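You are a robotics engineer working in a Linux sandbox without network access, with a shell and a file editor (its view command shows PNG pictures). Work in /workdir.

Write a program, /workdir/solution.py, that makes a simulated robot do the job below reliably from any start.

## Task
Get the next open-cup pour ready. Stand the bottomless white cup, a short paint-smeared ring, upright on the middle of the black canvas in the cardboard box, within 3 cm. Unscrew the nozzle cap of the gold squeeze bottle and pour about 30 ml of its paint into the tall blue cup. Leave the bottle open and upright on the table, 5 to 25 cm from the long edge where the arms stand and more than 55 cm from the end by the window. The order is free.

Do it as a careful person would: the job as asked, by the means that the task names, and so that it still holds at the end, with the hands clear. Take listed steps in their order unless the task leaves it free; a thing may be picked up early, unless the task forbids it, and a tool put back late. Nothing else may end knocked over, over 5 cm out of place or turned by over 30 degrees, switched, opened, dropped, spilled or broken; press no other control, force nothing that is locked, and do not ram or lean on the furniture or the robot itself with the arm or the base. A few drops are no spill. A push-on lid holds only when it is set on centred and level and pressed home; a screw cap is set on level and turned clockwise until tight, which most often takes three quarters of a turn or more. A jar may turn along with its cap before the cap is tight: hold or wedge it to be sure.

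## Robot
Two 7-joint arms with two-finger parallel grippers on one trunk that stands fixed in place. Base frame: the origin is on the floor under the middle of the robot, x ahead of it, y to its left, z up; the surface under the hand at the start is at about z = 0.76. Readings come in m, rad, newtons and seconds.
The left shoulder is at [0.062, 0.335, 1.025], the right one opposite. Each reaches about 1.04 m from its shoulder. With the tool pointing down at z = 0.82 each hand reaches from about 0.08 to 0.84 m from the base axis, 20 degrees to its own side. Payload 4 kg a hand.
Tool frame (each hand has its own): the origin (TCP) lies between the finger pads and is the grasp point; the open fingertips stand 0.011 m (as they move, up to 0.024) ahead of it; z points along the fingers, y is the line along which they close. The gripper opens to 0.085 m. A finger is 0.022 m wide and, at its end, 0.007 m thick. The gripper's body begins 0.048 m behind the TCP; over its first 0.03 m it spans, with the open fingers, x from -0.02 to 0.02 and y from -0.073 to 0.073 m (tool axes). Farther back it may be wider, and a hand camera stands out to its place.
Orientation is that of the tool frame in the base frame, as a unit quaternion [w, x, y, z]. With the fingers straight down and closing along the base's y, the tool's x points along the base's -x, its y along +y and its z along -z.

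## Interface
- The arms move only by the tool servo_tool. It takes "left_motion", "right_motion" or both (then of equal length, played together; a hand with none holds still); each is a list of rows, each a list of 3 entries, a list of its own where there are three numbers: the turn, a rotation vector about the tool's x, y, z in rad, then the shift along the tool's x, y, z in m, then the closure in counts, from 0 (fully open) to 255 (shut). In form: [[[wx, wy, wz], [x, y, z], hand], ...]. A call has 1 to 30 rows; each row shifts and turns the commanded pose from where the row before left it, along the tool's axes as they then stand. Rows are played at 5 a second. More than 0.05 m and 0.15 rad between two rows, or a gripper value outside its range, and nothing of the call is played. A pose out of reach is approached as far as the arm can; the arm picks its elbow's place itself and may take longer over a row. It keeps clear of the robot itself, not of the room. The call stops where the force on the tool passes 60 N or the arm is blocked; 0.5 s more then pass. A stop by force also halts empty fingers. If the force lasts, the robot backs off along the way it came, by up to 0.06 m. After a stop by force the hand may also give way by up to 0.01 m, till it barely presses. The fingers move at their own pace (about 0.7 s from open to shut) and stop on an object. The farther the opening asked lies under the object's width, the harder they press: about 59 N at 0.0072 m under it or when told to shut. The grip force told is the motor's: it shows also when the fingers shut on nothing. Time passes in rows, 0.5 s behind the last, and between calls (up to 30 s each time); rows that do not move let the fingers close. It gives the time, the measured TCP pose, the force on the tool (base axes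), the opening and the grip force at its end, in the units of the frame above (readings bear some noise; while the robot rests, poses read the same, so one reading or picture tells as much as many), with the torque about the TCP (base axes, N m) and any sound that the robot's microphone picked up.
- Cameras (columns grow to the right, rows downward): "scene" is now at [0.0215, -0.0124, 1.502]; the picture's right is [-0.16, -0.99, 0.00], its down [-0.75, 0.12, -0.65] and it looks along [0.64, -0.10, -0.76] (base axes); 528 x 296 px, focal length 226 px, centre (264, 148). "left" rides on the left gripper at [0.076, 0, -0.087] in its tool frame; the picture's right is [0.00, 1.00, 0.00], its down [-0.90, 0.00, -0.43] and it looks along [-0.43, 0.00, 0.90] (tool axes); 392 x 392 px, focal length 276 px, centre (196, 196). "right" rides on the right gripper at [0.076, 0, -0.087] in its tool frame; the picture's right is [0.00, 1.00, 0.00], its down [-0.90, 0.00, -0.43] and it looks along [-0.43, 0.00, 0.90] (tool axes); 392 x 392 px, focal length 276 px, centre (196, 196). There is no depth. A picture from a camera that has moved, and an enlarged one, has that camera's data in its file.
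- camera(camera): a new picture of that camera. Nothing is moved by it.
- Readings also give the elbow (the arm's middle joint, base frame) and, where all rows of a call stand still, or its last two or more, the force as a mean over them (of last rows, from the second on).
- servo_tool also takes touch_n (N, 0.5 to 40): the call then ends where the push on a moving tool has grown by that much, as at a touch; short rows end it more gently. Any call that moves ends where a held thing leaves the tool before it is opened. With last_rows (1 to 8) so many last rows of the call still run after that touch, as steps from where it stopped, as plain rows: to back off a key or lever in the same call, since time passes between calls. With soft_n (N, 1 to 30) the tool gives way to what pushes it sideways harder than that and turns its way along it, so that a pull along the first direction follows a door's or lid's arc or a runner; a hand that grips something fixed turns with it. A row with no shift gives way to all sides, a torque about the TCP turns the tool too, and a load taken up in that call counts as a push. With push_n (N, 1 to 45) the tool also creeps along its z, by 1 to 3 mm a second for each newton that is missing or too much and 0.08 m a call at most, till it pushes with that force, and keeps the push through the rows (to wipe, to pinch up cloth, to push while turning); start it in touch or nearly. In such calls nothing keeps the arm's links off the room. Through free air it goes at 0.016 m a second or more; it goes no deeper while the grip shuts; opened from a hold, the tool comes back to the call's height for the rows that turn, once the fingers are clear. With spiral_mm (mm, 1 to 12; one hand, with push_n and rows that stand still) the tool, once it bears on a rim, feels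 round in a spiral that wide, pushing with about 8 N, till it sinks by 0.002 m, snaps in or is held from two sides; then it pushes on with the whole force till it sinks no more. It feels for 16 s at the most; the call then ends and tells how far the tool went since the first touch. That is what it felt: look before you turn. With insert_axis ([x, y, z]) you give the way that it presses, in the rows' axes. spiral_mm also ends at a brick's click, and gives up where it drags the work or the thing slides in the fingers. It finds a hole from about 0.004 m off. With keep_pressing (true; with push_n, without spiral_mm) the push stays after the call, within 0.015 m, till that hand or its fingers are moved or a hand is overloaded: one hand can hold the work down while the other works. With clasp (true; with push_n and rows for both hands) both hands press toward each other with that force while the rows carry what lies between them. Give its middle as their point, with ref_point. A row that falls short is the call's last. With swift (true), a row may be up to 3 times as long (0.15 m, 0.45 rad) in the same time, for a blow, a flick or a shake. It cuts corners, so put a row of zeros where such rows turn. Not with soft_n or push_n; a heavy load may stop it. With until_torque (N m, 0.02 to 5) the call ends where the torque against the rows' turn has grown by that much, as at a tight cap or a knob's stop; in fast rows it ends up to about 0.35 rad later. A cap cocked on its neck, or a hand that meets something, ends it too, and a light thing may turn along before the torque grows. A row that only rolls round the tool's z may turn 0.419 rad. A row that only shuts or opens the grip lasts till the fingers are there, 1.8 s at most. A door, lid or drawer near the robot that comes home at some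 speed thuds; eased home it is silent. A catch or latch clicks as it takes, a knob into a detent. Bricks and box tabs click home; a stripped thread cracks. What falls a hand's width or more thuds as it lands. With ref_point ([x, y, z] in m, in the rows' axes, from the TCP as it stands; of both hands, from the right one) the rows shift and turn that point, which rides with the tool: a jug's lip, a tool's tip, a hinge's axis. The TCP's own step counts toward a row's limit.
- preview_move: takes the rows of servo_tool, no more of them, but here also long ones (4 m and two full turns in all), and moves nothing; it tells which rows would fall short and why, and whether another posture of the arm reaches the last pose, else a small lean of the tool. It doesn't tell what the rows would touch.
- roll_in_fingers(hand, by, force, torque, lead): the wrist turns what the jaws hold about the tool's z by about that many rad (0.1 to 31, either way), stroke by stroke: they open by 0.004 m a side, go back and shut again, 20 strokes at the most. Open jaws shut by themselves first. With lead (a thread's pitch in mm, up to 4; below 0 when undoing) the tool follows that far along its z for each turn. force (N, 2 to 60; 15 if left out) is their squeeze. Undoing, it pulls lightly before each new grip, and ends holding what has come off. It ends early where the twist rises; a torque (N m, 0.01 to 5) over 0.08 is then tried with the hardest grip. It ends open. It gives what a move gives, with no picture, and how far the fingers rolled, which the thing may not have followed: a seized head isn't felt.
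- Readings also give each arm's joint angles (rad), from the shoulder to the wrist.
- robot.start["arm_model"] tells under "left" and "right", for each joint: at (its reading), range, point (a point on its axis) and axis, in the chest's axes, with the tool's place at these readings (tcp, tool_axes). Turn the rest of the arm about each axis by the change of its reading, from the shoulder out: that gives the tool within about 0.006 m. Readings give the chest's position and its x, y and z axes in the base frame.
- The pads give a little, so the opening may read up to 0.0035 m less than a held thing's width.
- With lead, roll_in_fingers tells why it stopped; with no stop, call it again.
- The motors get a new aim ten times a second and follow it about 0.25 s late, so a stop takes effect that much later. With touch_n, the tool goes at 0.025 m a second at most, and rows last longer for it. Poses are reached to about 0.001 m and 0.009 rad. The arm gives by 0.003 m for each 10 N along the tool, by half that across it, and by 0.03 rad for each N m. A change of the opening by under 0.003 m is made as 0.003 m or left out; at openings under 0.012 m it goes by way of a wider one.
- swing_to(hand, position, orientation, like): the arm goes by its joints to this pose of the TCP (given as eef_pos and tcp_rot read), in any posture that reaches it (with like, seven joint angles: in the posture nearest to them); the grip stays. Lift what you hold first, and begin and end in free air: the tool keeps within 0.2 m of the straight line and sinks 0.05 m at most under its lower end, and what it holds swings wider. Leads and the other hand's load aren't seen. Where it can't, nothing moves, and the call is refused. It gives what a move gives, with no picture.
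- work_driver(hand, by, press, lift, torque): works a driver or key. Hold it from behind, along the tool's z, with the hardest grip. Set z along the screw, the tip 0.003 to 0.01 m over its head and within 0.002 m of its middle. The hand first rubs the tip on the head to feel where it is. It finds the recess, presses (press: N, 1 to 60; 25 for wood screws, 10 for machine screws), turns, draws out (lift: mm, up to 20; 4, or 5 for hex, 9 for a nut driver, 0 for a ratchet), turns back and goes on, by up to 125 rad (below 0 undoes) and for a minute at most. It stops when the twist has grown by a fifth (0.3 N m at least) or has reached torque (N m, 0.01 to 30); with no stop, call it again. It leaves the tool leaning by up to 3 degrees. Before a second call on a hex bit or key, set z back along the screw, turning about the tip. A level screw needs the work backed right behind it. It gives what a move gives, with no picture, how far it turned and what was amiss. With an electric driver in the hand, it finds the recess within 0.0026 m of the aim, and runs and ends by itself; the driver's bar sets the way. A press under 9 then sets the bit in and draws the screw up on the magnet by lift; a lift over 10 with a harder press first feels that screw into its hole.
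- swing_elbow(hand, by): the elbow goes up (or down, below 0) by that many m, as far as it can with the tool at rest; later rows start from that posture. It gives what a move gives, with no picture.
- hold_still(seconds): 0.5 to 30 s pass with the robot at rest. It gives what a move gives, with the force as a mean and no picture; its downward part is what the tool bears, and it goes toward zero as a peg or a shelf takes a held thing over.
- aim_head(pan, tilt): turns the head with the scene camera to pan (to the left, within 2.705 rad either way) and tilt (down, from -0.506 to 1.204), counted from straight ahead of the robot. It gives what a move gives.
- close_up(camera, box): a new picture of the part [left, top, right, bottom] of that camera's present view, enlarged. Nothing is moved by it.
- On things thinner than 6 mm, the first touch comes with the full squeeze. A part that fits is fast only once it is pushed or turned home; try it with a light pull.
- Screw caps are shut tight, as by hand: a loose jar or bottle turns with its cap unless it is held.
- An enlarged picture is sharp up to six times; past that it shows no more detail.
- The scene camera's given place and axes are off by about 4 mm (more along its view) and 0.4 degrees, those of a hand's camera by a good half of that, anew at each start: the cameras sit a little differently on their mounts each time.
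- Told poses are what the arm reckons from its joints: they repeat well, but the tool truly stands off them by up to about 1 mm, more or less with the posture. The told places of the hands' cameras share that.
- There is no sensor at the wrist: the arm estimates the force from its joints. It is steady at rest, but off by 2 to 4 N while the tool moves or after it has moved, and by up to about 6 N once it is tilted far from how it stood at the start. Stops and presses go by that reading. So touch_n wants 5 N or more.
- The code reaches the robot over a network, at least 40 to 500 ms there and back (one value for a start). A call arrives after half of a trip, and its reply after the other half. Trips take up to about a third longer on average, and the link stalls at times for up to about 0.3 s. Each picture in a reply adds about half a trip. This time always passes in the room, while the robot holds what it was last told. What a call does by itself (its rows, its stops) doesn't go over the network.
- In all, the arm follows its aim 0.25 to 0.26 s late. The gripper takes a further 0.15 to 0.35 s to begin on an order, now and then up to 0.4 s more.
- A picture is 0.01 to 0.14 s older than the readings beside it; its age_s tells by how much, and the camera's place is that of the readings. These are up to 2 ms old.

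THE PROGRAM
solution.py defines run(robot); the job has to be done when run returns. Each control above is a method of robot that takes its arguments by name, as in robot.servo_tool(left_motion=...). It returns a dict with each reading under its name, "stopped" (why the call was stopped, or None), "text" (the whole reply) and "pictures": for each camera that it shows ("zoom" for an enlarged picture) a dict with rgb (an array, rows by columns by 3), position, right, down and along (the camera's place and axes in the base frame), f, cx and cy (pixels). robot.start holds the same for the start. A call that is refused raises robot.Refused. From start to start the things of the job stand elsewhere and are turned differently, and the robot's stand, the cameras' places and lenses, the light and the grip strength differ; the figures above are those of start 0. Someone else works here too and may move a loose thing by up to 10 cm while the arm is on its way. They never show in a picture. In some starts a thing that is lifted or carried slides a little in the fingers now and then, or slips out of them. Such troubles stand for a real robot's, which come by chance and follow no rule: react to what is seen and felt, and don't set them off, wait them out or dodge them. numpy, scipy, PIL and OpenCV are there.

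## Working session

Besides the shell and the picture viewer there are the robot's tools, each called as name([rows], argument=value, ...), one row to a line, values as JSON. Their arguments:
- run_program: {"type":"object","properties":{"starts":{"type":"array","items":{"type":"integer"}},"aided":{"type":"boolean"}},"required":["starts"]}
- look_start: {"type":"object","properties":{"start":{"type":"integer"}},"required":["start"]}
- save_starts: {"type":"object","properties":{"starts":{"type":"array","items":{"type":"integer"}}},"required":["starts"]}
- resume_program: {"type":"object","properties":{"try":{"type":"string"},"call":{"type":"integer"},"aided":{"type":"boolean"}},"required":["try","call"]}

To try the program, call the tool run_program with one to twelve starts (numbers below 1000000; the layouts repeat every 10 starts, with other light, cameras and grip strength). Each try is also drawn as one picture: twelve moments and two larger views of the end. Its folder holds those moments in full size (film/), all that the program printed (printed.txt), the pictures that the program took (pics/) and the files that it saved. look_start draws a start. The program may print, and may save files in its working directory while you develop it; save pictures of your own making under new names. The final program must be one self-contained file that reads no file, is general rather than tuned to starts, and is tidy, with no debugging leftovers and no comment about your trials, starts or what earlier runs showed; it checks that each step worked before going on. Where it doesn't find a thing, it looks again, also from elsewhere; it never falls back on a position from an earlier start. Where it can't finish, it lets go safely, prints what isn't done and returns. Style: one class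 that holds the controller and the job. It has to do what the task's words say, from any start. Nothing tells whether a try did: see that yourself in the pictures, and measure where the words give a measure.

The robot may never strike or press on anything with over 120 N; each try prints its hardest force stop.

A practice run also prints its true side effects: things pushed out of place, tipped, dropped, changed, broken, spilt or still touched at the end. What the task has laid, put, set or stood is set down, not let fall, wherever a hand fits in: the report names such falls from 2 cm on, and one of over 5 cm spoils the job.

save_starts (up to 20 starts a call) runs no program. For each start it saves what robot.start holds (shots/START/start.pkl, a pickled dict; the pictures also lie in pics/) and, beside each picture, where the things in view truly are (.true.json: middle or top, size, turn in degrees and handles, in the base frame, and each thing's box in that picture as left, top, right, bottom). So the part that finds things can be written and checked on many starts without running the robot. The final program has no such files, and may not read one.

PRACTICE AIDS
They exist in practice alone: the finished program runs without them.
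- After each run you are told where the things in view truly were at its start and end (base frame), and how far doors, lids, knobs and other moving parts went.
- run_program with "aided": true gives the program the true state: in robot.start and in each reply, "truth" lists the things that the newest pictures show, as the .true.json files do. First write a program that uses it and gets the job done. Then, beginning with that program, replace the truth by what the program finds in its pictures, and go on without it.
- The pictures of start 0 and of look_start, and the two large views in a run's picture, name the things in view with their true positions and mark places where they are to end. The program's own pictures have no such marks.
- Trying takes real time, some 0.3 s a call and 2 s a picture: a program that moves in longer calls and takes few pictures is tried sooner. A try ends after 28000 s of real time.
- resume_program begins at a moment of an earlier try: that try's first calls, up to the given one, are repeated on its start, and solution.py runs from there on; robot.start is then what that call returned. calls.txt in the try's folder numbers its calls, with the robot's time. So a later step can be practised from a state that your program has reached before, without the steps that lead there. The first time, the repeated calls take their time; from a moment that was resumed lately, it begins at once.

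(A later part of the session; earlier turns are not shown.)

```bash
cd /workdir/dev; sed -n 760,1040p main.py
```

```text
        for lift in {max(0.03, height), max(0.14, height)}:
            ends = self.beside(start, first, 0, lift), self.beside(xy, heading, 0, lift)
            ways = [(0, list(ends))]
            for via in range(45, 140, 15):
                turning = abs(via - first) + abs(via - heading) - abs(heading - first)
                ways.append((turning + 20, [ends[0], self.beside(start, via, 0, lift), self.beside(xy, via, 0, lift), ends[1]]))
            options += [(self.room("right", self.filled(way), BOTTLE_WIDTH), 0.05 * lift + 2e-5 * turning, way)
                        for turning, way in ways]
        return next(iter(self.ranked(options, 0.025)), None)

    def carry_bottle(self, way):
        self.move("right", self.raised("right", TABLE + BOTTLE_GRIP + 0.03), step=0.01)
        self.move("right", way[0], step=0.02)
        self.move("right", *way[1:], step=0.025)
        self.raise_elbow("right")
        self.check_seat()

    def stand_bottle(self, fits=lambda xy: True):
        """Stands the bottle, without letting go, at a near and roomy place of its strip that fits."""
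        self.glance("cup")
        here, first = self.pose("right")[0][:2], self.heading()
        ys = np.arange(max(self.edge_span[0] + 0.6, -0.5), self.edge_span[1] - 0.1, 0.03)
        options = []
        for xy in filter(fits, (self.on_table(depth, y) for depth in (0.09, 0.12, 0.15, 0.18, 0.21) for y in ys)):
            for heading in range(30, 140, 15):
                holding = self.room("right", [self.beside(xy, heading, 0, lift) for lift in (0, 0.135)], BOTTLE_WIDTH)
                leaving = self.room("right", [self.beside(xy, heading, back, lift)
                                              for back, lift in ((0, 0), (0.06, 0), (0.06, 0.2))], AROUND_BOTTLE)
                cost = 0.05 * np.linalg.norm(xy - here) + 3e-5 * abs(heading - first) + 0.05 * abs(self.depth(xy) - 0.15)
                options.append((min(holding, leaving), cost, (xy, heading)))
        for xy, heading in self.ranked(options, 0.035)[:40]:
            way = self.way_with_bottle(xy, heading)
            if way:
                self.carry_bottle(way)
                self.set_down("right", self.beside(xy, heading), max(self.slide, 0.0) + 0.012)
                return
        raise RuntimeError("there is no way to a place for the bottle")

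    def over_cap(self, xy, heading, height):
        """The left hand's pose over a place, fingers down and closing along the heading."""
        options = [(self.lifted(xy, height), self.axes(heading + side, 90)) for side in (90, -90)]
        return min(options, key=lambda pose: abs(self.posture("left", pose)[0][6]))

    def bring_bottle_into_reach(self):
        """Moves the bottle, if need be, to where the left hand gets over its cap."""
        def in_reach(xy):
            return self.posture("left", self.over_cap(xy, 90, TABLE + 0.22))[2] < 0.712

        position = self.pose("right")[0]
        if not in_reach(position[:2]) or position[2] > TABLE + BOTTLE_GRIP + 0.005 or self.depth(position) > self.wall - 0.07:
            self.stand_bottle(in_reach)
            self.regrip()

    def unscrew(self):
        xy, heading = self.pose("right")[0][:2], self.heading()
        hover = self.over_cap(xy, heading, TABLE + 0.22)
        self.swing("left", (np.array([0.36, 0.15, 1.08]), hover[1]))
        self.move("left", (self.lifted(xy + 0.06 * (SHOULDER["left"][:2] - xy), TABLE + 0.25), hover[1]), hover)
        self.grip("left", AROUND_CAP)
        if self.play("left", [self.over_cap(xy, heading, TABLE + CAP_FOOT + CAP_GRIP)], step=0.01, touch_n=10):
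            raise RuntimeError("the fingers met the cap from above")
        if abs(self.grip("left", CAP_WIDTH - 0.003) - CAP_WIDTH) > 0.004 or self.state["left_grip_force"] < 3:
            raise RuntimeError("the fingers missed the cap")
        for _ in range(3):
            reply = self.call("roll_in_fingers", hand="left", by=-12, force=30, torque=1.5, lead=-3)
            self.closure["left"] = 255 if reply["left_opening"] < CAP_WIDTH + 0.002 else 120
            if "come off" in reply["text"]:
                break
        else:
            raise RuntimeError("the cap did not come off")
        self.held["left"] = "cap", self.state["left_opening"]
        self.move("left", self.raised("left", TABLE + 0.215), step=0.01)

    def put_aside(self):
        """Stands what the left hand holds on a free place of the table."""
        if not self.held["left"]:
            return
        thing = self.held["left"][0]
        grip, opening, aloft = (CAP_GRIP, AROUND_CAP, 0.215) if thing == "cap" else (RING_GRIP, OPEN, 0.34)
        if thing == "ring":
            self.lift_clear("left")
        position, axes = self.pose("left")
        self.glance("cup")
        right = self.body("right", self.pose("right"), BOTTLE_WIDTH)
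        options = []
        for depth in np.arange(0.06, self.wall - 0.05, 0.04):
            for y in np.arange(-0.2, self.edge_span[1] - 0.1, 0.04):
                xy = self.on_table(depth, y)
                poses = [(self.lifted(xy, TABLE + height), axes) for height in (grip, 0.1, aloft)]
                options.append((self.room("left", poses, opening, other=right), 0.03 * np.linalg.norm(xy - position[:2]), poses))
        down, _, over = self.choose(options, f"put the {thing} down", 0.06)
        self.move("left", over)
        self.set_down("left", down)
        self.release("left", opening)
        self.move("left", over)

    def open_bottle(self):
        self.hold_bottle()
        if self.capped and not self.held["left"]:
            self.bring_bottle_into_reach()
            self.unscrew()
        self.put_aside()
        self.check_seat()
        if self.capped:
            raise RuntimeError("the cap is still on the bottle")

    def leave_bottle(self):
        self.hold_bottle()
        self.park("left")
        self.stand_bottle()
        self.leave_standing()
        if not 0.065 < self.depth(self.track("right", "bottle")) < 0.235:
            raise RuntimeError("the bottle stands outside its strip")

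    # -------------------------------------------------------------- the pour

    def tilted(self, plan, tilt):
        """The right hand's pose with the bottle tilted over the cup; at no tilt it waits beside it."""
        xy, heading, sign = plan
        axes = self.axes(heading, 0, sign * tilt)
        forward = sign * self.axes(heading)[:, 1]
        tilts = (0, 25, 50, 60, 70, 80, 90)
        short = np.interp(tilt, tilts, (0.105, 0.05, 0.004, 0.004, 0.004, 0.004, 0.004))
        height = np.interp(tilt, tilts, (0.185, 0.145, 0.095, 0.08, 0.06, 0.042, 0.03))
        lip = self.lifted(xy, TABLE + CUP[1][0] + height) - short * forward
        return lip - axes @ (self.mouth + [0, sign * MOUTH_RADIUS, 0]), axes

    def watching(self, bearing, lift=0.0):
        """The left hand's pose with its camera looking down into the cup from a bearing."""
        axes = self.axes(bearing + 180, 55)
        outward = self.axes(bearing)[:, 2]
        return self.lifted(self.places["cup"], TABLE + 0.39 + lift) + 0.115 * outward - axes @ CAMERA, axes

    def plan_pour(self):
        """The right hand's heading, the side to which it rolls, and the bearing from which the left one watches."""
        options = []
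        for heading in range(30, 155, 10):
            for sign in (1, -1):
                poses = [self.tilted((self.places["cup"], heading, sign), tilt) for tilt in (0, 25, 50, 70, 90, 115)]
                margin = self.room("right", poses, BOTTLE_WIDTH, skip=["cup"])
                if margin > 0:
                    right = np.vstack([self.body("right", pose, BOTTLE_WIDTH) for pose in poses])
                    for bearing in (heading, heading - sign * 30, heading - sign * 60):
                        watch = self.room("left", [self.watching(bearing, lift) for lift in (0, 0.1)], skip=["cup"], other=right)
                        cost = abs(heading - 90) * 5e-5 + abs(bearing - heading) * 3e-5
                        options.append((min(margin, 2 * watch), cost, (heading, sign, bearing)))
        for heading, sign, bearing in self.ranked(options):
            waiting = self.tilted((self.places["cup"], heading, sign), 0)[0]
            way = self.way_with_bottle(waiting[:2], heading, waiting[2] - TABLE - BOTTLE_GRIP)
            if way:
                return heading, sign, bearing, way
        raise RuntimeError("there is no room to pour")

    def tilt_to(self, plan, tilt):
        """Rolls the bottle from its present tilt to another, along the way that keeps it clear of the cup."""
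        now = math.degrees(math.acos(np.clip(self.pose("right")[1][2, 0], -1, 1)))
        stops = sorted((stop for stop in (25, 50, 70, 90) if min(now, tilt) + 3 < stop < max(now, tilt) - 3), reverse=tilt < now)
        self.move("right", *(self.tilted(plan, stop) for stop in [*stops, tilt]), turn=0.14)

    def stream(self, plan, tilt):
        """Steers the tilt for a slow, even flow until the dose is about in; returns the last tilt."""
        readings = []
        for _ in range(90):
            self.tilt_to(plan, tilt)
            self.poured = self.gauge(plan[0])
            readings.append((self.state["clock"], self.poured))
            rate = max(0.0, np.polyfit(*zip(*readings[-3:]), 1)[0]) if len(readings) > 1 else 0.0
            self.say("    flow", round(tilt, 1), round(self.poured, 1), round(rate, 2), self.last_share)  # DEV
            if self.poured + 1.2 * rate > DOSE or tilt > FULL_TILT:
                break
            wanted = np.clip((DOSE - self.poured) / 4, 1.0, 2.2)
            tilt += 4 if tilt < 76 and self.poured < 0.3 else np.clip(1.2 * (wanted - rate), -4, 2)
        return tilt

    def meter(self, plan):
        """Pours until the settled level in the cup shows the dose."""
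        if self.empty is None:
            level, tints = self.look_into_cup(plan[0])
            if level is None:
                raise RuntimeError("the floor of the cup is not seen")
            self.empty = level, np.median(tints)
            self.say("    empty", self.empty, self.last_share)  # DEV
        tilt = DRY_TILT + 10
        for _ in range(4):
            if self.poured > DOSE - 3:
                return
            tilt = self.stream(plan, tilt)
            self.tilt_to(plan, DRY_TILT + 10)
            self.call("hold_still", seconds=2.5)
            self.poured = self.gauge(plan[0])
            self.say("    settled", round(self.poured, 1), self.last_share)  # DEV
        if self.poured <= DOSE - 3:
            raise RuntimeError(f"only {self.poured:.0f} ml have come out")

    def pour(self):
        if self.poured > DOSE - 3:
            return
        self.hold_bottle()
        self.glance("cup")
        heading, sign, bearing, way = self.plan_pour()
        self.lift_clear("left")
        self.swing("left", self.watching(bearing, 0.1))
        self.track("left", "cup", settle=False)
        self.carry_bottle(way)
        self.move("left", self.watching(bearing))
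        plan = self.track("left", "cup"), heading, sign
        try:
            self.move("right", self.tilted(plan, 0))
            self.tilt_to(plan, DRY_TILT)
            self.check_seat()
            if abs(self.slide) > 0.012:
                raise RuntimeError("the bottle has slid in the fingers")
            self.meter(plan)
        finally:
            if self.held["right"]:
                self.tilt_to(plan, 0)

    # --------------------------------------------------------------- the job

    def get_ready(self):
        self.park("right")
        self.park("left")
        for pan, tilt in ((0.0, 0.92), (-0.2, 0.8), (0.2, 1.05)):
            self.aim_head(pan, tilt)
            if self.find_table(self.look("scene")):
                break
        else:
            raise RuntimeError("the table and the box were not found")
        self.survey("cup")
        self.survey("bottle")

    def let_go(self):
        """Feels down with whatever a hand still holds until it stands, and opens that hand."""
        for hand in SIDE:
            if self.held[hand]:
                position, axes = self.pose(hand)
                self.play(hand, [(self.lifted(position[:2], TABLE + 0.02), axes)], step=0.004, touch_n=6)
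                self.release(hand, OPEN)
            self.park(hand)

    def attempt(self, step, tries=4):
        """Tries a step until it works, with the empty hands drawn back after each failure."""
        for _ in range(tries):
            try:
                step()
                return True
            except RuntimeError as trouble:
                print(f"{step.__name__}: {trouble}")
                self.say("TROUBLE", trouble), self.look("scene"), self.look("left"), self.look("right")  # DEV
            for hand in SIDE:
                with suppress(RuntimeError):
                    self.park(hand)
        return False

    def run(self):
        if not self.attempt(self.get_ready):
            print("Not done: the whole job.")
            return
        undone = []
        if not self.attempt(self.place_ring):
            undone.append("standing the ring on the canvas")
            self.attempt(self.put_aside)
        if not self.attempt(self.open_bottle):
            undone += ["opening the bottle", "pouring"]
        elif not self.attempt(self.pour):
            undone.append("pouring")
        if not self.attempt(self.leave_bottle):
            undone.append("leaving the bottle in its place")
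        if not self.attempt(self.let_go):
            undone.append("drawing the hands clear")
        print(f"The blue cup holds about {self.poured:.0f} ml.")
        print("Not done: " + "; ".join(undone) + "." if undone else "The job is done.")


def run(robot):
    PourSetup(robot).run()
```

```bash
cd /workdir/dev; cat wrap.py build.sh ed.py lg.sh ls.py show.py t5.py; ls /workdir /workdir/*/ | head -120
```

```text
import pickle, traceback, time
np.set_printoptions(precision=4, suppress=True, linewidth=220)
NAMES = {'ring': 'bottomless plastic cup', 'cup': 'blue rinsing cup', 'bottle': 'gold paint bottle', 'cap': 'gold paint bottle nozzle cap', 'canvas': 'wet black canvas'}


class Dev(PourSetup):
    n = 0
    truth = {}
    log = None

    def say(self, *a):
        if self.log is None: Dev.log = open('log.txt', 'w')
        print(*a, file=self.log, flush=True)

    def call(self, control, **k):
        who = [f.name for f in traceback.extract_stack()[:-1] if f.name not in ('call', 'run', 'play', '<module>', 'attempt', '_run_code', '_run_module_as_main')][-3:]
        self.n += 1
        try:
            r = super().call(control, **k)
        except RuntimeError as e:
            self.say(self.n, who, 'REFUSED', e); raise
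        for t in r.get('truth') or []:
            old = self.truth.get(t['name'])
            if old and t['name'] in NAMES.values() and (np.linalg.norm(np.subtract(old['centre'], t['centre'])) > 0.003 or abs(old['tilt'] - t['tilt']) > 2):
                self.say('      MOVED', t['name'], old['centre'], '->', t['centre'], 'tilt', t['tilt'])
            self.truth[t['name']] = t
        hand = k.get('hand') or ('left' if 'left_motion' in k else 'right' if 'right_motion' in k else None)
        head = f"{self.n} {self.state['clock']} {'>'.join(who)} {control}"
        if hand:
            s = self.state
            self.say(head, hand, s[hand + '_eef_pos'], 'q', np.round(s[hand + '_joint angles'], 2), 'el', s[hand + '_elbow'][2], 'F', s[hand + '_force'], 'op', s[hand + '_opening'], s[hand + '_grip_force'], (r['stopped'] or '')[:150], r['text'][-110:].replace('\n', '|') if control == 'roll_in_fingers' else '')
        else:
            self.say(head, k)
        for line in r.get('text', '').split('\n'):
            if 'thud' in line or 'sound' in line or 'heard' in line: self.say('      SOUND', line[:200])
        for c, p in r.get('pictures', {}).items():
            p = dict(p); p['rgb'] = cv2.imencode('.png', p['rgb'][:, :, ::-1])[1]
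            pickle.dump({'pic': p, 'who': who, 'cam': k.get('camera'), 'zoom': c == 'zoom', 's': {a: b for a, b in self.state.items() if a not in ('pictures', 'text')}, 'truth': dict(self.truth), 'places': dict(self.places)}, open(f'p{self.n:03d}.pkl', 'wb'))
        return r

    def true(self, thing):
        t = self.truth.get(NAMES[thing]); return None if t is None else np.array(t['centre'])

    def spot(self, picture, thing, grid, *a, **k):
        xy = super().spot(picture, thing, grid, *a, **k); t = self.true(thing)
        self.say('    spot', thing, xy, getattr(self, 'last_share', ''), 'err', None if xy is None or t is None else (xy - t[:2]) * 1000, 'true', t)
        return xy

    def choose(self, options, what, *a):
        c = super().choose(options, what, *a)
        self.say('    choose', what, [(round(o[0], 3), round(o[1], 3)) for o in options if o[2] is c][:1], c if not what.startswith('put the') else c[0][0], 'of', sum(o[0] > 0.003 for o in options))
        return c

    def plan_pour(self):
        c = super().plan_pour(); self.say('    pour plan', c[:3]); return c

    def check_seat(self):
        try: super().check_seat()
        finally: self.say('    seat', np.array(self.last_share), self.capped)

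    def find_table(self, p):
        r = super().find_table(p); self.say('    table', r, round(self.edge or 0, 3), self.edge_slope and round(self.edge_slope, 3), np.array(self.edge_span), self.wall); return r

    def find_canvas(self, p, g, reach):
        xy = super().find_canvas(p, g, reach); t = self.true('canvas')
        self.say('    canvas', xy, np.array(self.last_share), 'err', None if xy is None or t is None else (xy - t[:2]) * 1000); return xy

    def stream(self, plan, tilt):
        if MODE == 'dry':
            self.gauge = lambda xy: 30.0
            return tilt
        return super().stream(plan, tilt)

    def dump(self):
        xy = self.survey('cup')
        h = self.choose([(self.room('right', self.filled(self.way_to_bottle(xy, h)), OPEN, skip=['cup']), abs(h - 80) * 1e-4, h) for h in range(10, 160, 5)], 'dump')
        aloft, far = self.way_to_bottle(xy, h)[:2]
        self.grip('right', OPEN)
        self.move('right', (self.lifted(aloft[0][:2], 1.1), aloft[1]), aloft, self.beside(xy, h, 0.13, -0.02))
        xy = self.true('cup')[:2]
        self.move('right', self.beside(xy, h, 0.08, -0.02), self.beside(xy, h, 0, -0.02), step=0.015)
        self.grip('right', 0.068)
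        self.move('right', self.beside(xy, h, 0, 0.06))
        sign = max((1, -1), key=lambda s: self.room('right', [(self.beside(xy, h, 0, 0.06)[0], self.axes(h, 0, s * 135))], OPEN, skip=['cup']))
        self.play('right', [(self.beside(xy, h, 0, 0.06)[0], self.axes(h, 0, sign * t)) for t in (70, 140)], turn=0.14)
        self.call('hold_still', seconds=7)
        self.look('scene')


def run(robot):
    d = Dev(robot)
    try:
        d.run()
        if MODE == 'dump': d.dump()
    except Exception:
        d.say(traceback.format_exc()); print(traceback.format_exc()[-600:])
#!/bin/bash
cd /workdir/dev; (cat main.py wrap.py; echo "MODE = '$1'") > ../solution.py; python -c "import ast;ast.parse(open('../solution.py').read())"
import re
class Ed:
    def __init__(s,f='/workdir/dev/main.py'): s.f=f; s.s=open(f).read()
    def rep(s,old,new):
        assert s.s.count(old)==1,(s.s.count(old),old)
        s.s=s.s.replace(old,new)
    def method(s,name,new):
        m=re.search(r'    (?:@staticmethod\n    )?def '+name+r'\(.*?(?=\n    def |\n    @static|\n    # ---|\n\ndef run)',s.s,re.S)
        assert m,name
        s.s=s.s[:m.start()]+(new.strip('\n')+'\n' if new else '')+s.s[m.end()+(0 if new else 1):]
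    def save(s): open(s.f,'w').write(s.s)
#!/bin/bash
grep -v "camera {\|close_up {" /workdir/runs/$1/log.txt | sed -e 's/np.float64//g; s/servo_tool//; s/  */ /g; s/the force on the tool changed by as much as you asked.*/TOUCH/' | cut -c1-${4:-215} | sed -n "${2:-1},${3:-400}p"
import sys,glob
from show import load
for f in sorted(glob.glob(f'../runs/{sys.argv[1]}/p[0-9]*.pkl')):
    d=load(f)
    if d['cam'] in sys.argv[2:]: print(f[-8:-4],d['cam'],'Z' if d['zoom'] else '','>'.join(d['who'][:-1]),d['s'].get(d['cam']+'_eef_pos',''),end=' | ')
print()
import sys,pickle,cv2,numpy as np
def load(f):
    d=pickle.load(open(f,'rb')); p=d['pic']
    if p['rgb'].ndim<3: p['rgb']=cv2.imdecode(p['rgb'],1)[:,:,::-1].copy()
    return d
if __name__=='__main__':
    a=sys.argv[1].split(':'); cols=int(a[0]); W=int(a[1]) if len(a)>1 else 528
    ims=[]
    for f in sys.argv[2:]:
        im=load(f)['pic']['rgb'][:,:,::-1]; s=W/im.shape[1]; im=cv2.resize(im,None,fx=s,fy=s,interpolation=cv2.INTER_CUBIC).copy()
        cv2.putText(im,'/'.join(f.split('/')[-2:]),(3,14),0,0.45,(0,0,255),1); ims.append(im)
    H=max(i.shape[0] for i in ims); rows=(len(ims)+cols-1)//cols
    M=np.zeros((rows*H,cols*W,3),np.uint8)
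    for k,i in enumerate(ims): M[k//cols*H:k//cols*H+i.shape[0],k%cols*W:k%cols*W+i.shape[1]]=i[:,:W]
    cv2.imwrite('/tmp/m.png',M)
import sys,time
from main import *
np.set_printoptions(precision=3,suppress=True,linewidth=200)
class R: start=None
L=[((.386,.329),(.44,.029),(.437,-.163),.28,.047,.52),((.442,.029),(.371,-.135),(.447,-.452),.28,-.053,.42),((.467,.422),(.322,.12),(.458,-.101),.28,-.003,.47),((.384,.336),(.388,.067),(.362,-.232),.28,.047,.52),((.554,.163),(.38,-.013),(.404,-.318),.33,-.003,.47),((.288,.269),(.359,-.11),(.413,-.493),.23,-.053,.42),((.449,.114),(.261,.194),(.341,-.166),.23,.047,.52),((.311,.228),(.33,.336),(.503,.001),.28,.047,.52),((.406,.308),(.315,-.016),(.356,-.217),.23,-.003,.47),((.463,.165),(.456,-.128),(.33,-.369),.23,.047,.52)]
def job(i):
    j=PourSetup(R); l=L[i]; j.places={k:np.array(v) for k,v in zip(('ring','cup','bottle'),l)}
    j.edge=l[3]; j.edge_slope=0; j.wall=0.3; j.edge_span=(-0.9,l[5]); j.canvas=np.array([l[3]+0.638,l[4]]); j.mouth=np.array([0.083,0,0]); j.pitch=42
    while j.posture('left',j.over_canvas(-0.005,0.894))[2]>0.722: j.pitch-=1
    return j
if __name__=='__main__':
  for i in range(10):
    j=job(i); j.places.pop('ring'); xy=j.places['bottle']
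    print(i,'bottle',np.array([j.room('right',[j.beside(xy,h,b,l) for b,l in ((0.15,0.25),(0.15,0.1),(0.15,0),(0.08,0),(0,0))],AROUND_BOTTLE,skip=['bottle']) for h in range(-20,170,10)]))
/workdir:
dev
pics
runs
shots
solution.py
start0

/workdir/dev/:
base.py
build.sh
ed.py
kin.py
lg.sh
ls.py
main.py
main_v1.py
main_v2.py
mont.py
see.py
show.py
t1.py
t10.py
t11.py
t12.py
t2.py
t3.py
t4.py
t5.py
t6.py
t7.py
t8.py
t9.py
vis0.py
wrap.py

/workdir/pics/:

/workdir/runs/:
002_start0
003_start0
004_start0
005_start0
006_start0
007_start0
008_start0
009_start21
009_start27
010_start0
011_start21
011_start24
011_start26
011_start27
012_start30
012_start31
012_start32
012_start33
012_start34
012_start35
012_start36
012_start37
012_start38
012_start39

/workdir/shots/:
0
1
10
11
12
13
14
15
16
17
18
19
2
3
4
5
6
7
8
9

/workdir/start0/:
pics
```

```bash
cd /workdir/dev; ./lg.sh 012_start33 1 60 230; echo ------; ./lg.sh 012_start36 1 50 230
```

```text
1 12.6 get_ready>park>swing swing_to right [0.4203, -0.4799, 1.1494] q [-1.09 0.69 -0.07 1.57 2.08 -2.06 -0.76] el 1.3499 F [0.7, 2.5, -0.2] op 0.0853 0.2 
2 25.5 get_ready>park>swing swing_to left [0.3805, 0.4599, 1.1503] q [-0.98 0.33 0.03 1.55 2.39 -1.88 -0.91] el 1.423 F [0.1, -1.3, -1.4] op 0.0853 0.1 
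3 27.1 get_ready>aim_head aim_head {'pan': 0.0, 'tilt': 0.92}
 table True 0.283 -0.0 [-0.91 0.54] 0.30100000000000016
 spot cup [0.394 0.0699] [0.97, 0.0] err [6.0389 2.9312] true [0.388 0.067 0.815]
 spot cup [0.3934 0.0697] [0.95] err [5.4248 2.7016] true [0.388 0.067 0.815]
 spot bottle [ 0.3704 -0.2312] [0.81] err [8.3903 0.7984] true [ 0.362 -0.232 0.839]
 spot bottle [ 0.3674 -0.2291] [0.81] err [5.3514 2.8643] true [ 0.362 -0.232 0.839]
 canvas [0.924 0.0495] [ 0.4554 42. ] err [6. 2.5]
 spot ring [0.3945 0.3414] [0.98, 0.25, 0.57, 0.57] err [10.4758 5.3684] true [0.384 0.336 0.779]
 spot ring [0.3925 0.3403] [0.98] err [8.5268 4.2736] true [0.384 0.336 0.779]
 spot cup [0.3942 0.0699] [0.97] err [6.1914 2.8853] true [0.388 0.067 0.815]
 spot bottle [ 0.3702 -0.231 ] [0.81] err [8.1953 0.9751] true [ 0.362 -0.232 0.839]
 choose take the ring [((0.047), 0.001)] -60 of 14
14 35.5 place_ring>pick_ring>swing swing_to left [0.3477, 0.4177, 1.0999] q [-0.97 0.12 0.07 1.9 2.43 -1.61 -0.9 ] el 1.443 F [-0.3, -1.3, 0.1] op 0.0853 0.0 
15 36.6 place_ring>pick_ring>grip left [0.3477, 0.4177, 1.0999] q [-0.97 0.12 0.07 1.9 2.43 -1.61 -0.9 ] el 1.443 F [-0.2, -1.2, -0.1] op 0.0853 0.1 
16 38.8 place_ring>pick_ring>move left [0.3481, 0.4165, 0.8644] q [-1.02 0.61 0.02 2.23 2.26 -1.02 -0.31] el 1.371 F [1.1, -1.0, -0.2] op 0.0853 0.1 
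 spot ring [0.3838 0.3328] [0.98, 0.11] err [-0.206 -3.1585] true [0.384 0.336 0.779]
18 40.7 place_ring>pick_ring>move left [0.3569, 0.3776, 0.8322] q [-0.98 0.69 -0.06 2.32 2.11 -0.87 -0.18] el 1.35 F [1.0, -1.1, -0.6] op 0.0853 0.1 
 spot ring [0.3834 0.334 ] [0.99] err [-0.5686 -1.9736] true [0.384 0.336 0.779]
20 42.3 pick_ring>take_ring>move left [0.3579, 0.3791, 0.8328] q [-0.98 0.69 -0.06 2.32 2.11 -0.87 -0.19] el 1.351 F [0.6, -0.8, -0.5] op 0.0853 0.2 
21 46.0 place_ring>pick_ring>take_ring left [0.3839, 0.3343, 0.785] q [-0.91 0.85 -0.17 2.36 1.8 -0.7 0.05] el 1.302 F [0.7, -0.8, -0.6] op 0.0853 0.1 
22 47.6 take_ring>take>grip left [0.3837, 0.3348, 0.7855] q [-0.91 0.85 -0.18 2.37 1.79 -0.7 0.06] el 1.302 F [-0.3, -0.4, 2.3] op 0.0567 4.5 
 MOVED bottomless plastic cup [0.383, 0.335, 0.779] -> [0.383, 0.335, 0.844] tilt 0
23 49.6 place_ring>pick_ring>move left [0.3834, 0.3348, 0.8495] q [-0.89 0.63 -0.15 2.37 1.97 -0.8 -0.23] el 1.3661 F [1.4, -1.5, -2.2] op 0.0567 4.3 
 MOVED bottomless plastic cup [0.383, 0.335, 0.844] -> [0.383, 0.334, 1.094] tilt 0
24 52.1 place_ring>pick_ring>move left [0.3826, 0.334, 1.1] q [-0.85 0.02 -0.07 2. 2.33 -1.44 -1.07] el 1.4449 F [2.3, -1.1, -0.9] op 0.0567 4.6 
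 MOVED bottomless plastic cup [0.383, 0.334, 1.094] -> [0.383, 0.335, 1.064] tilt 15
25 54.0 place_ring>lift_clear>move left [0.3836, 0.3338, 1.1198] q [-0.84 0. -0.07 1.96 2.34 -1.49 -1.12] el 1.4461 F [1.3, -1.5, -2.2] op 0.0585 1.6 
 MOVED bottomless plastic cup [0.383, 0.335, 1.064] -> [0.43, 0.177, 0.79] tilt 98
26 55.0 place_ring>swing swing_to left [0.3836, 0.3346, 1.1197] q [-0.85 0. -0.07 1.95 2.34 -1.49 -1.12] el 1.4461 F [1.1, -0.8, -1.6] op 0.0549 0.0 stopped (left hand): the held thing left the tool; the commanded pose is now the 
 SOUND heard: thud
TROUBLE the ring slipped out of the fingers
 MOVED bottomless plastic cup [0.431, 0.177, 0.79] -> [0.436, 0.181, 0.79] tilt 98
 MOVED bottomless plastic cup [0.436, 0.181, 0.79] -> [0.433, 0.179, 0.79] tilt 98
30 58.1 park>grip left [0.3835, 0.3345, 1.1197] q [-0.85 0. -0.07 1.95 2.34 -1.49 -1.12] el 1.4461 F [1.1, -0.8, -1.6] op 0.0749 0.0 
31 60.3 park>swing swing_to left [0.3797, 0.4606, 1.1503] q [-0.99 0.33 0.03 1.55 2.39 -1.89 -0.9 ] el 1.423 F [1.7, -2.3, -1.0] op 0.0749 0.0 
 spot ring None [0.25, 0.6, 0.58, 0.59] err None true [0.434 0.18 0.789]
33 62.7 pick_ring>survey>aim_head aim_head {'pan': 0.4, 'tilt': 0.92}
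 spot ring None [0.33, 0.6, 0.6, 0.53] err None true [0.434 0.18 0.789]
35 65.2 pick_ring>survey>aim_head aim_head {'pan': -0.4, 'tilt': 0.92}
 spot ring None [0.58, 0.32, 0.63, 0.56] err None true [0.434 0.18 0.789]
37 67.5 pick_ring>survey>aim_head aim_head {'pan': 0.0, 'tilt': 0.92}
 spot ring None [0.58, 0.52, 0.0, 0.52] err None true [0.434 0.18 0.789]
 spot ring None [0.0, 0.0, 0.27, 0.0] err None true [0.434 0.18 0.789]
TROUBLE the ring was not found
 spot ring None [0.27, 0.64, 0.57, 0.56] err None true [0.434 0.18 0.789]
44 72.8 pick_ring>survey>aim_head aim_head {'pan': 0.4, 'tilt': 0.92}
 spot ring None [0.26, 0.6, 0.55, 0.57] err None true [0.434 0.18 0.789]
46 75.3 pick_ring>survey>aim_head aim_head {'pan': -0.4, 'tilt': 0.92}
 spot ring [0.5919 0.5158] [0.62, 0.65, 0.31, 0.54] err [157.8689 335.7601] true [0.434 0.18 0.789]
 spot ring None [0.32] err None true [0.434 0.18 0.789]
49 78.2 pick_ring>survey>aim_head aim_head {'pan': 0.0, 'tilt': 0.92}
 spot ring None [0.5, 0.56, 0.0, 0.52] err None true [0.434 0.18 0.789]
 spot ring None [0.0, 0.0, 0.27, 0.0] err None true [0.434 0.18 0.789]
TROUBLE the ring was not found
 spot ring [0.5959 0.521 ] [0.27, 0.68, 0.61, 0.58] err [161.9006 341.0194] true [0.434 0.18 0.789]
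 spot ring None [0.4] err None true [0.434 0.18 0.789]
57 84.1 pick_ring>survey>aim_head aim_head {'pan': 0.4, 'tilt': 0.92}
 spot ring None [0.25, 0.6, 0.53, 0.57] err None true [0.434 0.18 0.789]
------
1 12.6 get_ready>park>swing swing_to right [0.4199, -0.48, 1.1503] q [-1.1 0.69 -0.08 1.57 2.08 -2.05 -0.77] el 1.3509 F [1.1, 0.0, -0.1] op 0.0853 0.0 
2 26.3 get_ready>park>swing swing_to left [0.3798, 0.4596, 1.1495] q [-1.01 0.33 0. 1.55 2.4 -1.88 -0.91] el 1.4229 F [-0.3, -2.7, 0.9] op 0.0853 0.1 
3 27.8 get_ready>aim_head aim_head {'pan': 0.0, 'tilt': 0.92}
 table True 0.226 0.01 [-0.85 0.54] 0.30400000000000016
 spot cup [0.2623 0.1957] [0.93] err [1.3078 1.705 ] true [0.261 0.194 0.815]
 spot cup [0.2628 0.1958] [0.96] err [1.811 1.8009] true [0.261 0.194 0.815]
 spot bottle [ 0.3451 -0.1677] [0.79, 0.19] err [ 4.0905 -1.7357] true [ 0.341 -0.166 0.839]
 spot bottle [ 0.3413 -0.1652] [0.8] err [0.3129 0.8052] true [ 0.341 -0.166 0.839]
 canvas [0.8685 0.046 ] [ 0.4355 42. ] err [ 0.5 -1. ]
 spot ring [0.4566 0.1153] [0.77, 0.26, 0.49, 0.49] err [7.6328 1.2978] true [0.449 0.114 0.779]
 spot ring [0.453 0.1154] [1.0] err [4.047 1.3913] true [0.449 0.114 0.779]
 spot cup [0.2625 0.1959] [0.94] err [1.5189 1.8889] true [0.261 0.194 0.815]
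 spot bottle [ 0.3451 -0.1677] [0.79] err [ 4.1019 -1.7261] true [ 0.341 -0.166 0.839]
 choose take the ring [((0.023), 0.004)] 20 of 5
14 49.8 place_ring>pick_ring>swing swing_to left [0.3693, 0.085, 1.1004] q [ 1.2 0.13 -0.1 1.89 -2.26 -1.34 1.18] el 1.4417 F [0.7, -1.6, -1.0] op 0.0853 0.1 
15 50.9 place_ring>pick_ring>grip left [0.3692, 0.085, 1.1003] q [ 1.2 0.13 -0.1 1.89 -2.26 -1.34 1.18] el 1.4417 F [0.8, -1.8, -0.9] op 0.0853 0.0 
16 53.3 place_ring>pick_ring>move left [0.3682, 0.085, 0.8644] q [ 1.31 0.61 0.02 2.22 -1.91 -0.89 0.4 ] el 1.3702 F [-0.7, -0.8, -1.2] op 0.0853 0.0 
 spot ring [0.4506 0.1154] [0.94] err [1.5924 1.364 ] true [0.449 0.114 0.779]
18 55.2 place_ring>pick_ring>move left [0.4023, 0.0974, 0.8313] q [ 1.24 0.7 0.08 2.24 -1.74 -0.79 0.3 ] el 1.3468 F [-1.3, -1.8, -1.5] op 0.0853 0.1 
 spot ring [0.4501 0.1154] [0.99] err [1.1495 1.4464] true [0.449 0.114 0.779]
20 56.8 pick_ring>take_ring>move left [0.4008, 0.0972, 0.8327] q [ 1.25 0.7 0.08 2.24 -1.73 -0.8 0.28] el 1.3469 F [-1.3, -2.0, -2.1] op 0.0853 0.2 
21 60.5 place_ring>pick_ring>take_ring left [0.4505, 0.1158, 0.7848] q [ 1.14 0.84 0.14 2.22 -1.46 -0.72 0.09] el 1.303 F [-1.7, -1.2, -0.7] op 0.0853 0.0 
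22 62.3 take_ring>take>grip left [0.4501, 0.1158, 0.7852] q [ 1.14 0.84 0.14 2.22 -1.46 -0.72 0.09] el 1.304 F [-2.1, -1.3, -0.1] op 0.0569 4.9 
 MOVED bottomless plastic cup [0.45, 0.115, 0.779] -> [0.451, 0.115, 0.843] tilt 0
23 64.4 place_ring>pick_ring>move left [0.4506, 0.116, 0.8493] q [ 1.14 0.65 0.15 2.22 -1.64 -0.73 0.37] el 1.3581 F [-0.8, -1.5, -1.2] op 0.0562 6.0 
 MOVED bottomless plastic cup [0.451, 0.115, 0.843] -> [0.446, 0.113, 1.087] tilt 2
24 66.8 place_ring>pick_ring>move left [0.4506, 0.1154, 1.1001] q [ 1.06 0.13 0.03 1.88 -2.21 -1.14 1.35] el 1.442 F [-1.5, -1.1, -1.0] op 0.0554 2.5 
 MOVED bottomless plastic cup [0.446, 0.113, 1.087] -> [0.446, 0.112, 1.107] tilt 2
25 67.9 place_ring>lift_clear>move left [0.4506, 0.114, 1.1202] q [ 1.05 0.12 0.02 1.83 -2.23 -1.18 1.4 ] el 1.4431 F [-0.4, -1.4, -1.7] op 0.0551 3.0 
26 ['place_ring', 'swing'] REFUSED swing_to was refused: it found no way there; nothing moved
 MOVED bottomless plastic cup [0.446, 0.112, 1.107] -> [0.609, 0.019, 1.26] tilt 33
27 72.8 place_ring>swing>swing swing_to left [0.6082, 0.0248, 1.2726] q [ 0.72 0.1 0.04 1.85 -1.14 -0.41 0.72] el 1.4429 F [0.0, -1.1, -0.8] op 0.0554 3.0 
28 ['place_ring', 'swing', 'swing'] REFUSED swing_to was refused: it found no way there; nothing moved
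 MOVED bottomless plastic cup [0.609, 0.019, 1.26] -> [0.629, 0.046, 0.801] tilt 83
29 75.9 swing>swing>swing swing_to left [0.6055, 0.0206, 1.2369] q [ 0.75 0.09 0.22 1.84 -1. -0.05 0.75] el 1.444 F [-0.4, -2.9, -0.4] op 0.0547 0.0 stopped (left hand): the held thing left the tool; the commanded pose is now the 
 SOUND heard: thud
TROUBLE the ring slipped out of the fingers
 MOVED bottomless plastic cup [0.629, 0.046, 0.801] -> [0.628, 0.046, 0.796] tilt 98
33 79.1 park>grip left [0.6054, 0.0204, 1.237] q [ 0.75 0.09 0.22 1.84 -1. -0.05 0.75] el 1.444 F [-0.3, -2.4, -0.2] op 0.0749 0.1 
34 90.8 park>swing swing_to left [0.3799, 0.4602, 1.1501] q [-0.97 0.33 0.05 1.55 2.39 -1.89 -0.9 ] el 1.423 F [-0.3, -2.9, -0.4] op 0.0749 0.0 
 spot ring None [0.26, 0.46, 0.51, 0.5] err None true [0.628 0.046 0.796]
36 93.2 pick_ring>survey>aim_head aim_head {'pan': 0.4, 'tilt': 0.92}
 spot ring [0.2798 0.1973] [0.25, 0.51, 0.58, 0.66] err [-348.2173 151.2701] true [0.628 0.046 0.796]
 spot ring None [0.23] err None true [0.628 0.046 0.796]
39 96.3 pick_ring>survey>aim_head aim_head {'pan': -0.4, 'tilt': 0.92}
 spot ring None [0.31, 0.59, 0.56, 0.35] err None true [0.628 0.046 0.796]
41 98.8 pick_ring>survey>aim_head aim_head {'pan': 0.0, 'tilt': 0.92}
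 spot ring None [0.0, 0.0, 0.22, 0.38] err None true [0.628 0.046 0.796]
 spot ring None [0.0, 0.0, 0.0, 0.0] err None true [0.628 0.046 0.796]
TROUBLE the ring was not found
```

```bash
cd /workdir/dev; python show.py 4:392 ../runs/012_start31/p021.pkl ../runs/012_start31/p023.pkl ../runs/012_start31/p028.pkl ../runs/012_start31/p050.pkl ../runs/012_start35/p018.pkl ../runs/012_start35/p020.pkl ../runs/012_start38/p048.pkl ../runs/012_start38/p031.pkl
```

```text
(no output)
```

View /tmp/m.png

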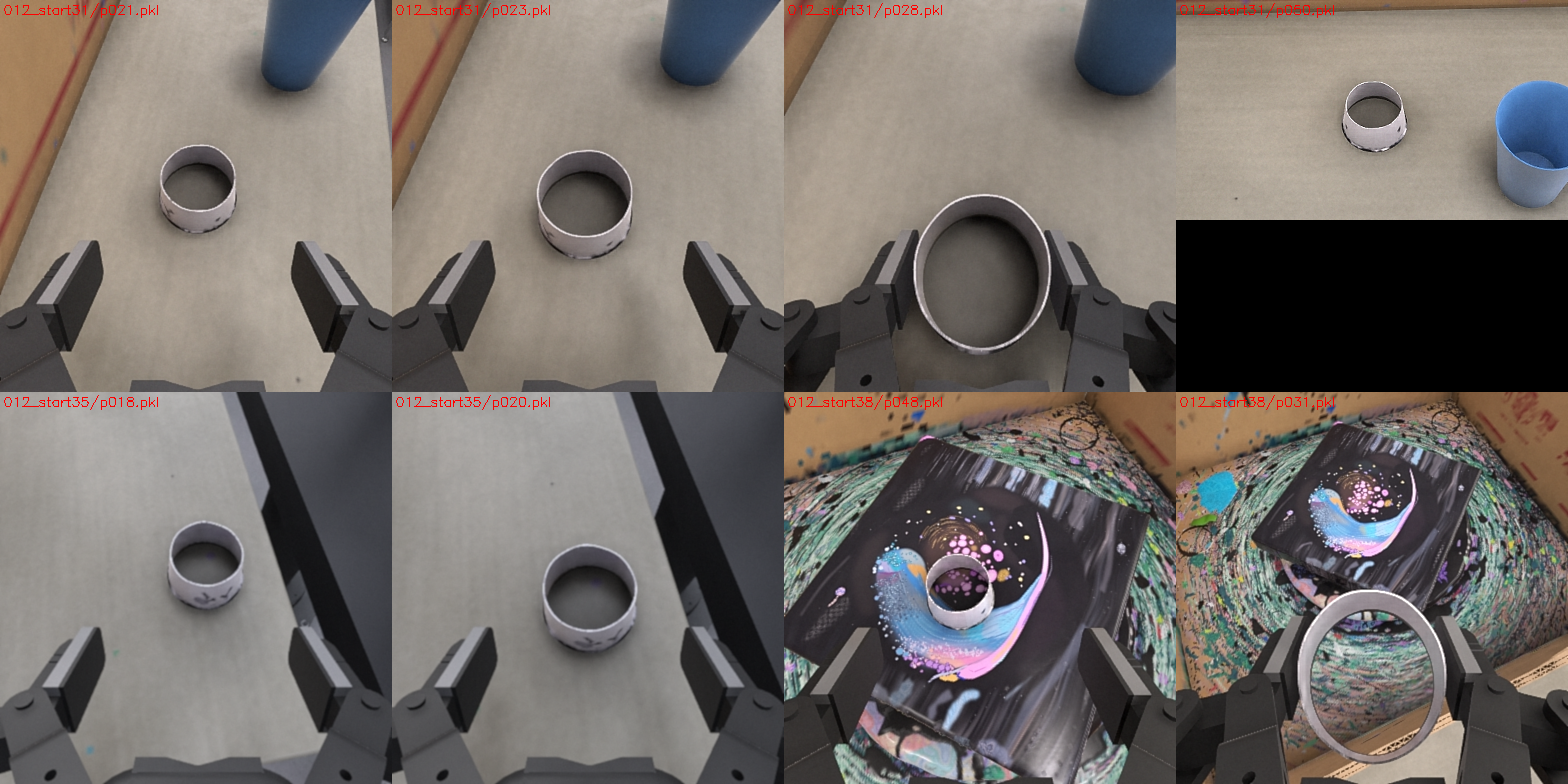

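```bash
cd /workdir/runs; ls 012_start33 | grep -v pkl; ls 012_start33/film; cat 012_start33/printed.txt | head -30; head -40 012_start33/calls.txt; ls 012_start33/pics | head; cat ../shots/0/pics/000_scene.true.json | head -80
```

```text
calls.txt
film
film.png
log.txt
pics
printed.txt
solution.py
00_0s.png
01_28s.png
02_32s.png
03_52s.png
04_66s.png
05_76s.png
06_84s.png
07_94s.png
08_126s.png
09_168s.png
10_205s.png
11_244s.png
place_ring: the ring slipped out of the fingers
place_ring: the ring was not found
place_ring: the ring was not found
place_ring: the ring was not found
The blue cup holds about 30 ml.
Not done: standing the ring on the canvas.
1 12.6 s swing_to
2 25.5 s swing_to
3 27.1 s aim_head
4 27.4 s camera
5 28.1 s camera
6 28.8 s close_up
7 29.4 s camera
8 30.0 s close_up
9 30.6 s camera
10 31.1 s close_up
11 32.0 s camera
12 32.8 s close_up
13 33.3 s camera
14 35.5 s swing_to
15 36.6 s servo_tool
16 38.8 s servo_tool
17 39.2 s camera
18 40.7 s servo_tool
19 41.0 s camera
20 42.3 s servo_tool
21 46.0 s servo_tool
22 47.6 s servo_tool
23 49.6 s servo_tool
24 52.1 s servo_tool
25 54.0 s servo_tool
26 55.0 s swing_to
27 55.4 s camera
28 55.9 s camera
29 56.4 s camera
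30 58.1 s servo_tool
31 60.3 s swing_to
32 60.6 s camera
33 62.7 s aim_head
34 63.0 s camera
35 65.2 s aim_head
36 65.6 s camera
37 67.5 s aim_head
38 67.9 s camera
39 68.6 s camera
40 69.2 s camera
000_left.json
000_left.png
000_right.json
000_right.png
000_scene.json
000_scene.png
006_scene.json
006_scene.png
007_scene.json
007_scene.png
{"time_s": 0.0, "things": [{"name": "bottomless plastic cup", "centre": [0.386, 0.329, 0.779], "size": [0.067, 0.067, 0.039], "yaw": -85.0, "tilt": 0, "foot_top_z": [0.76, 0.799], "box": [132, 209, 157, 232]}, {"name": "wet black canvas", "centre": [0.918, 0.047, 0.827], "size": [0.305, 0.305, 0.044], "yaw": -48.0, "tilt": 0, "foot_top_z": [0.805, 0.849], "box": [177, 73, 266, 127]}, {"name": "gold paint bottle", "centre": [0.437, -0.163, 0.839], "size": [0.052, 0.052, 0.158], "yaw": 24.0, "tilt": 0, "foot_top_z": [0.76, 0.918], "box": [279, 165, 296, 194]}, {"name": "blue rinsing cup", "centre": [0.44, 0.029, 0.815], "size": [0.089, 0.087, 0.11], "yaw": -139.0, "tilt": 0, "foot_top_z": [0.76, 0.87], "box": [217, 167, 245, 202]}, {"name": "table front edge", "top": [0.405, -0.15, 0.76], "size": [1.24, 0.25], "yaw": -90.0}, {"name": "gold paint bottle nozzle cap", "centre": [0.437, -0.163, 0.928], "size": [0.037, 0.037, 0.046], "yaw": 24.0, "tilt": 0, "foot_top_z": [0.905, 0.951], "box": [284, 156, 296, 170]}]}
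```

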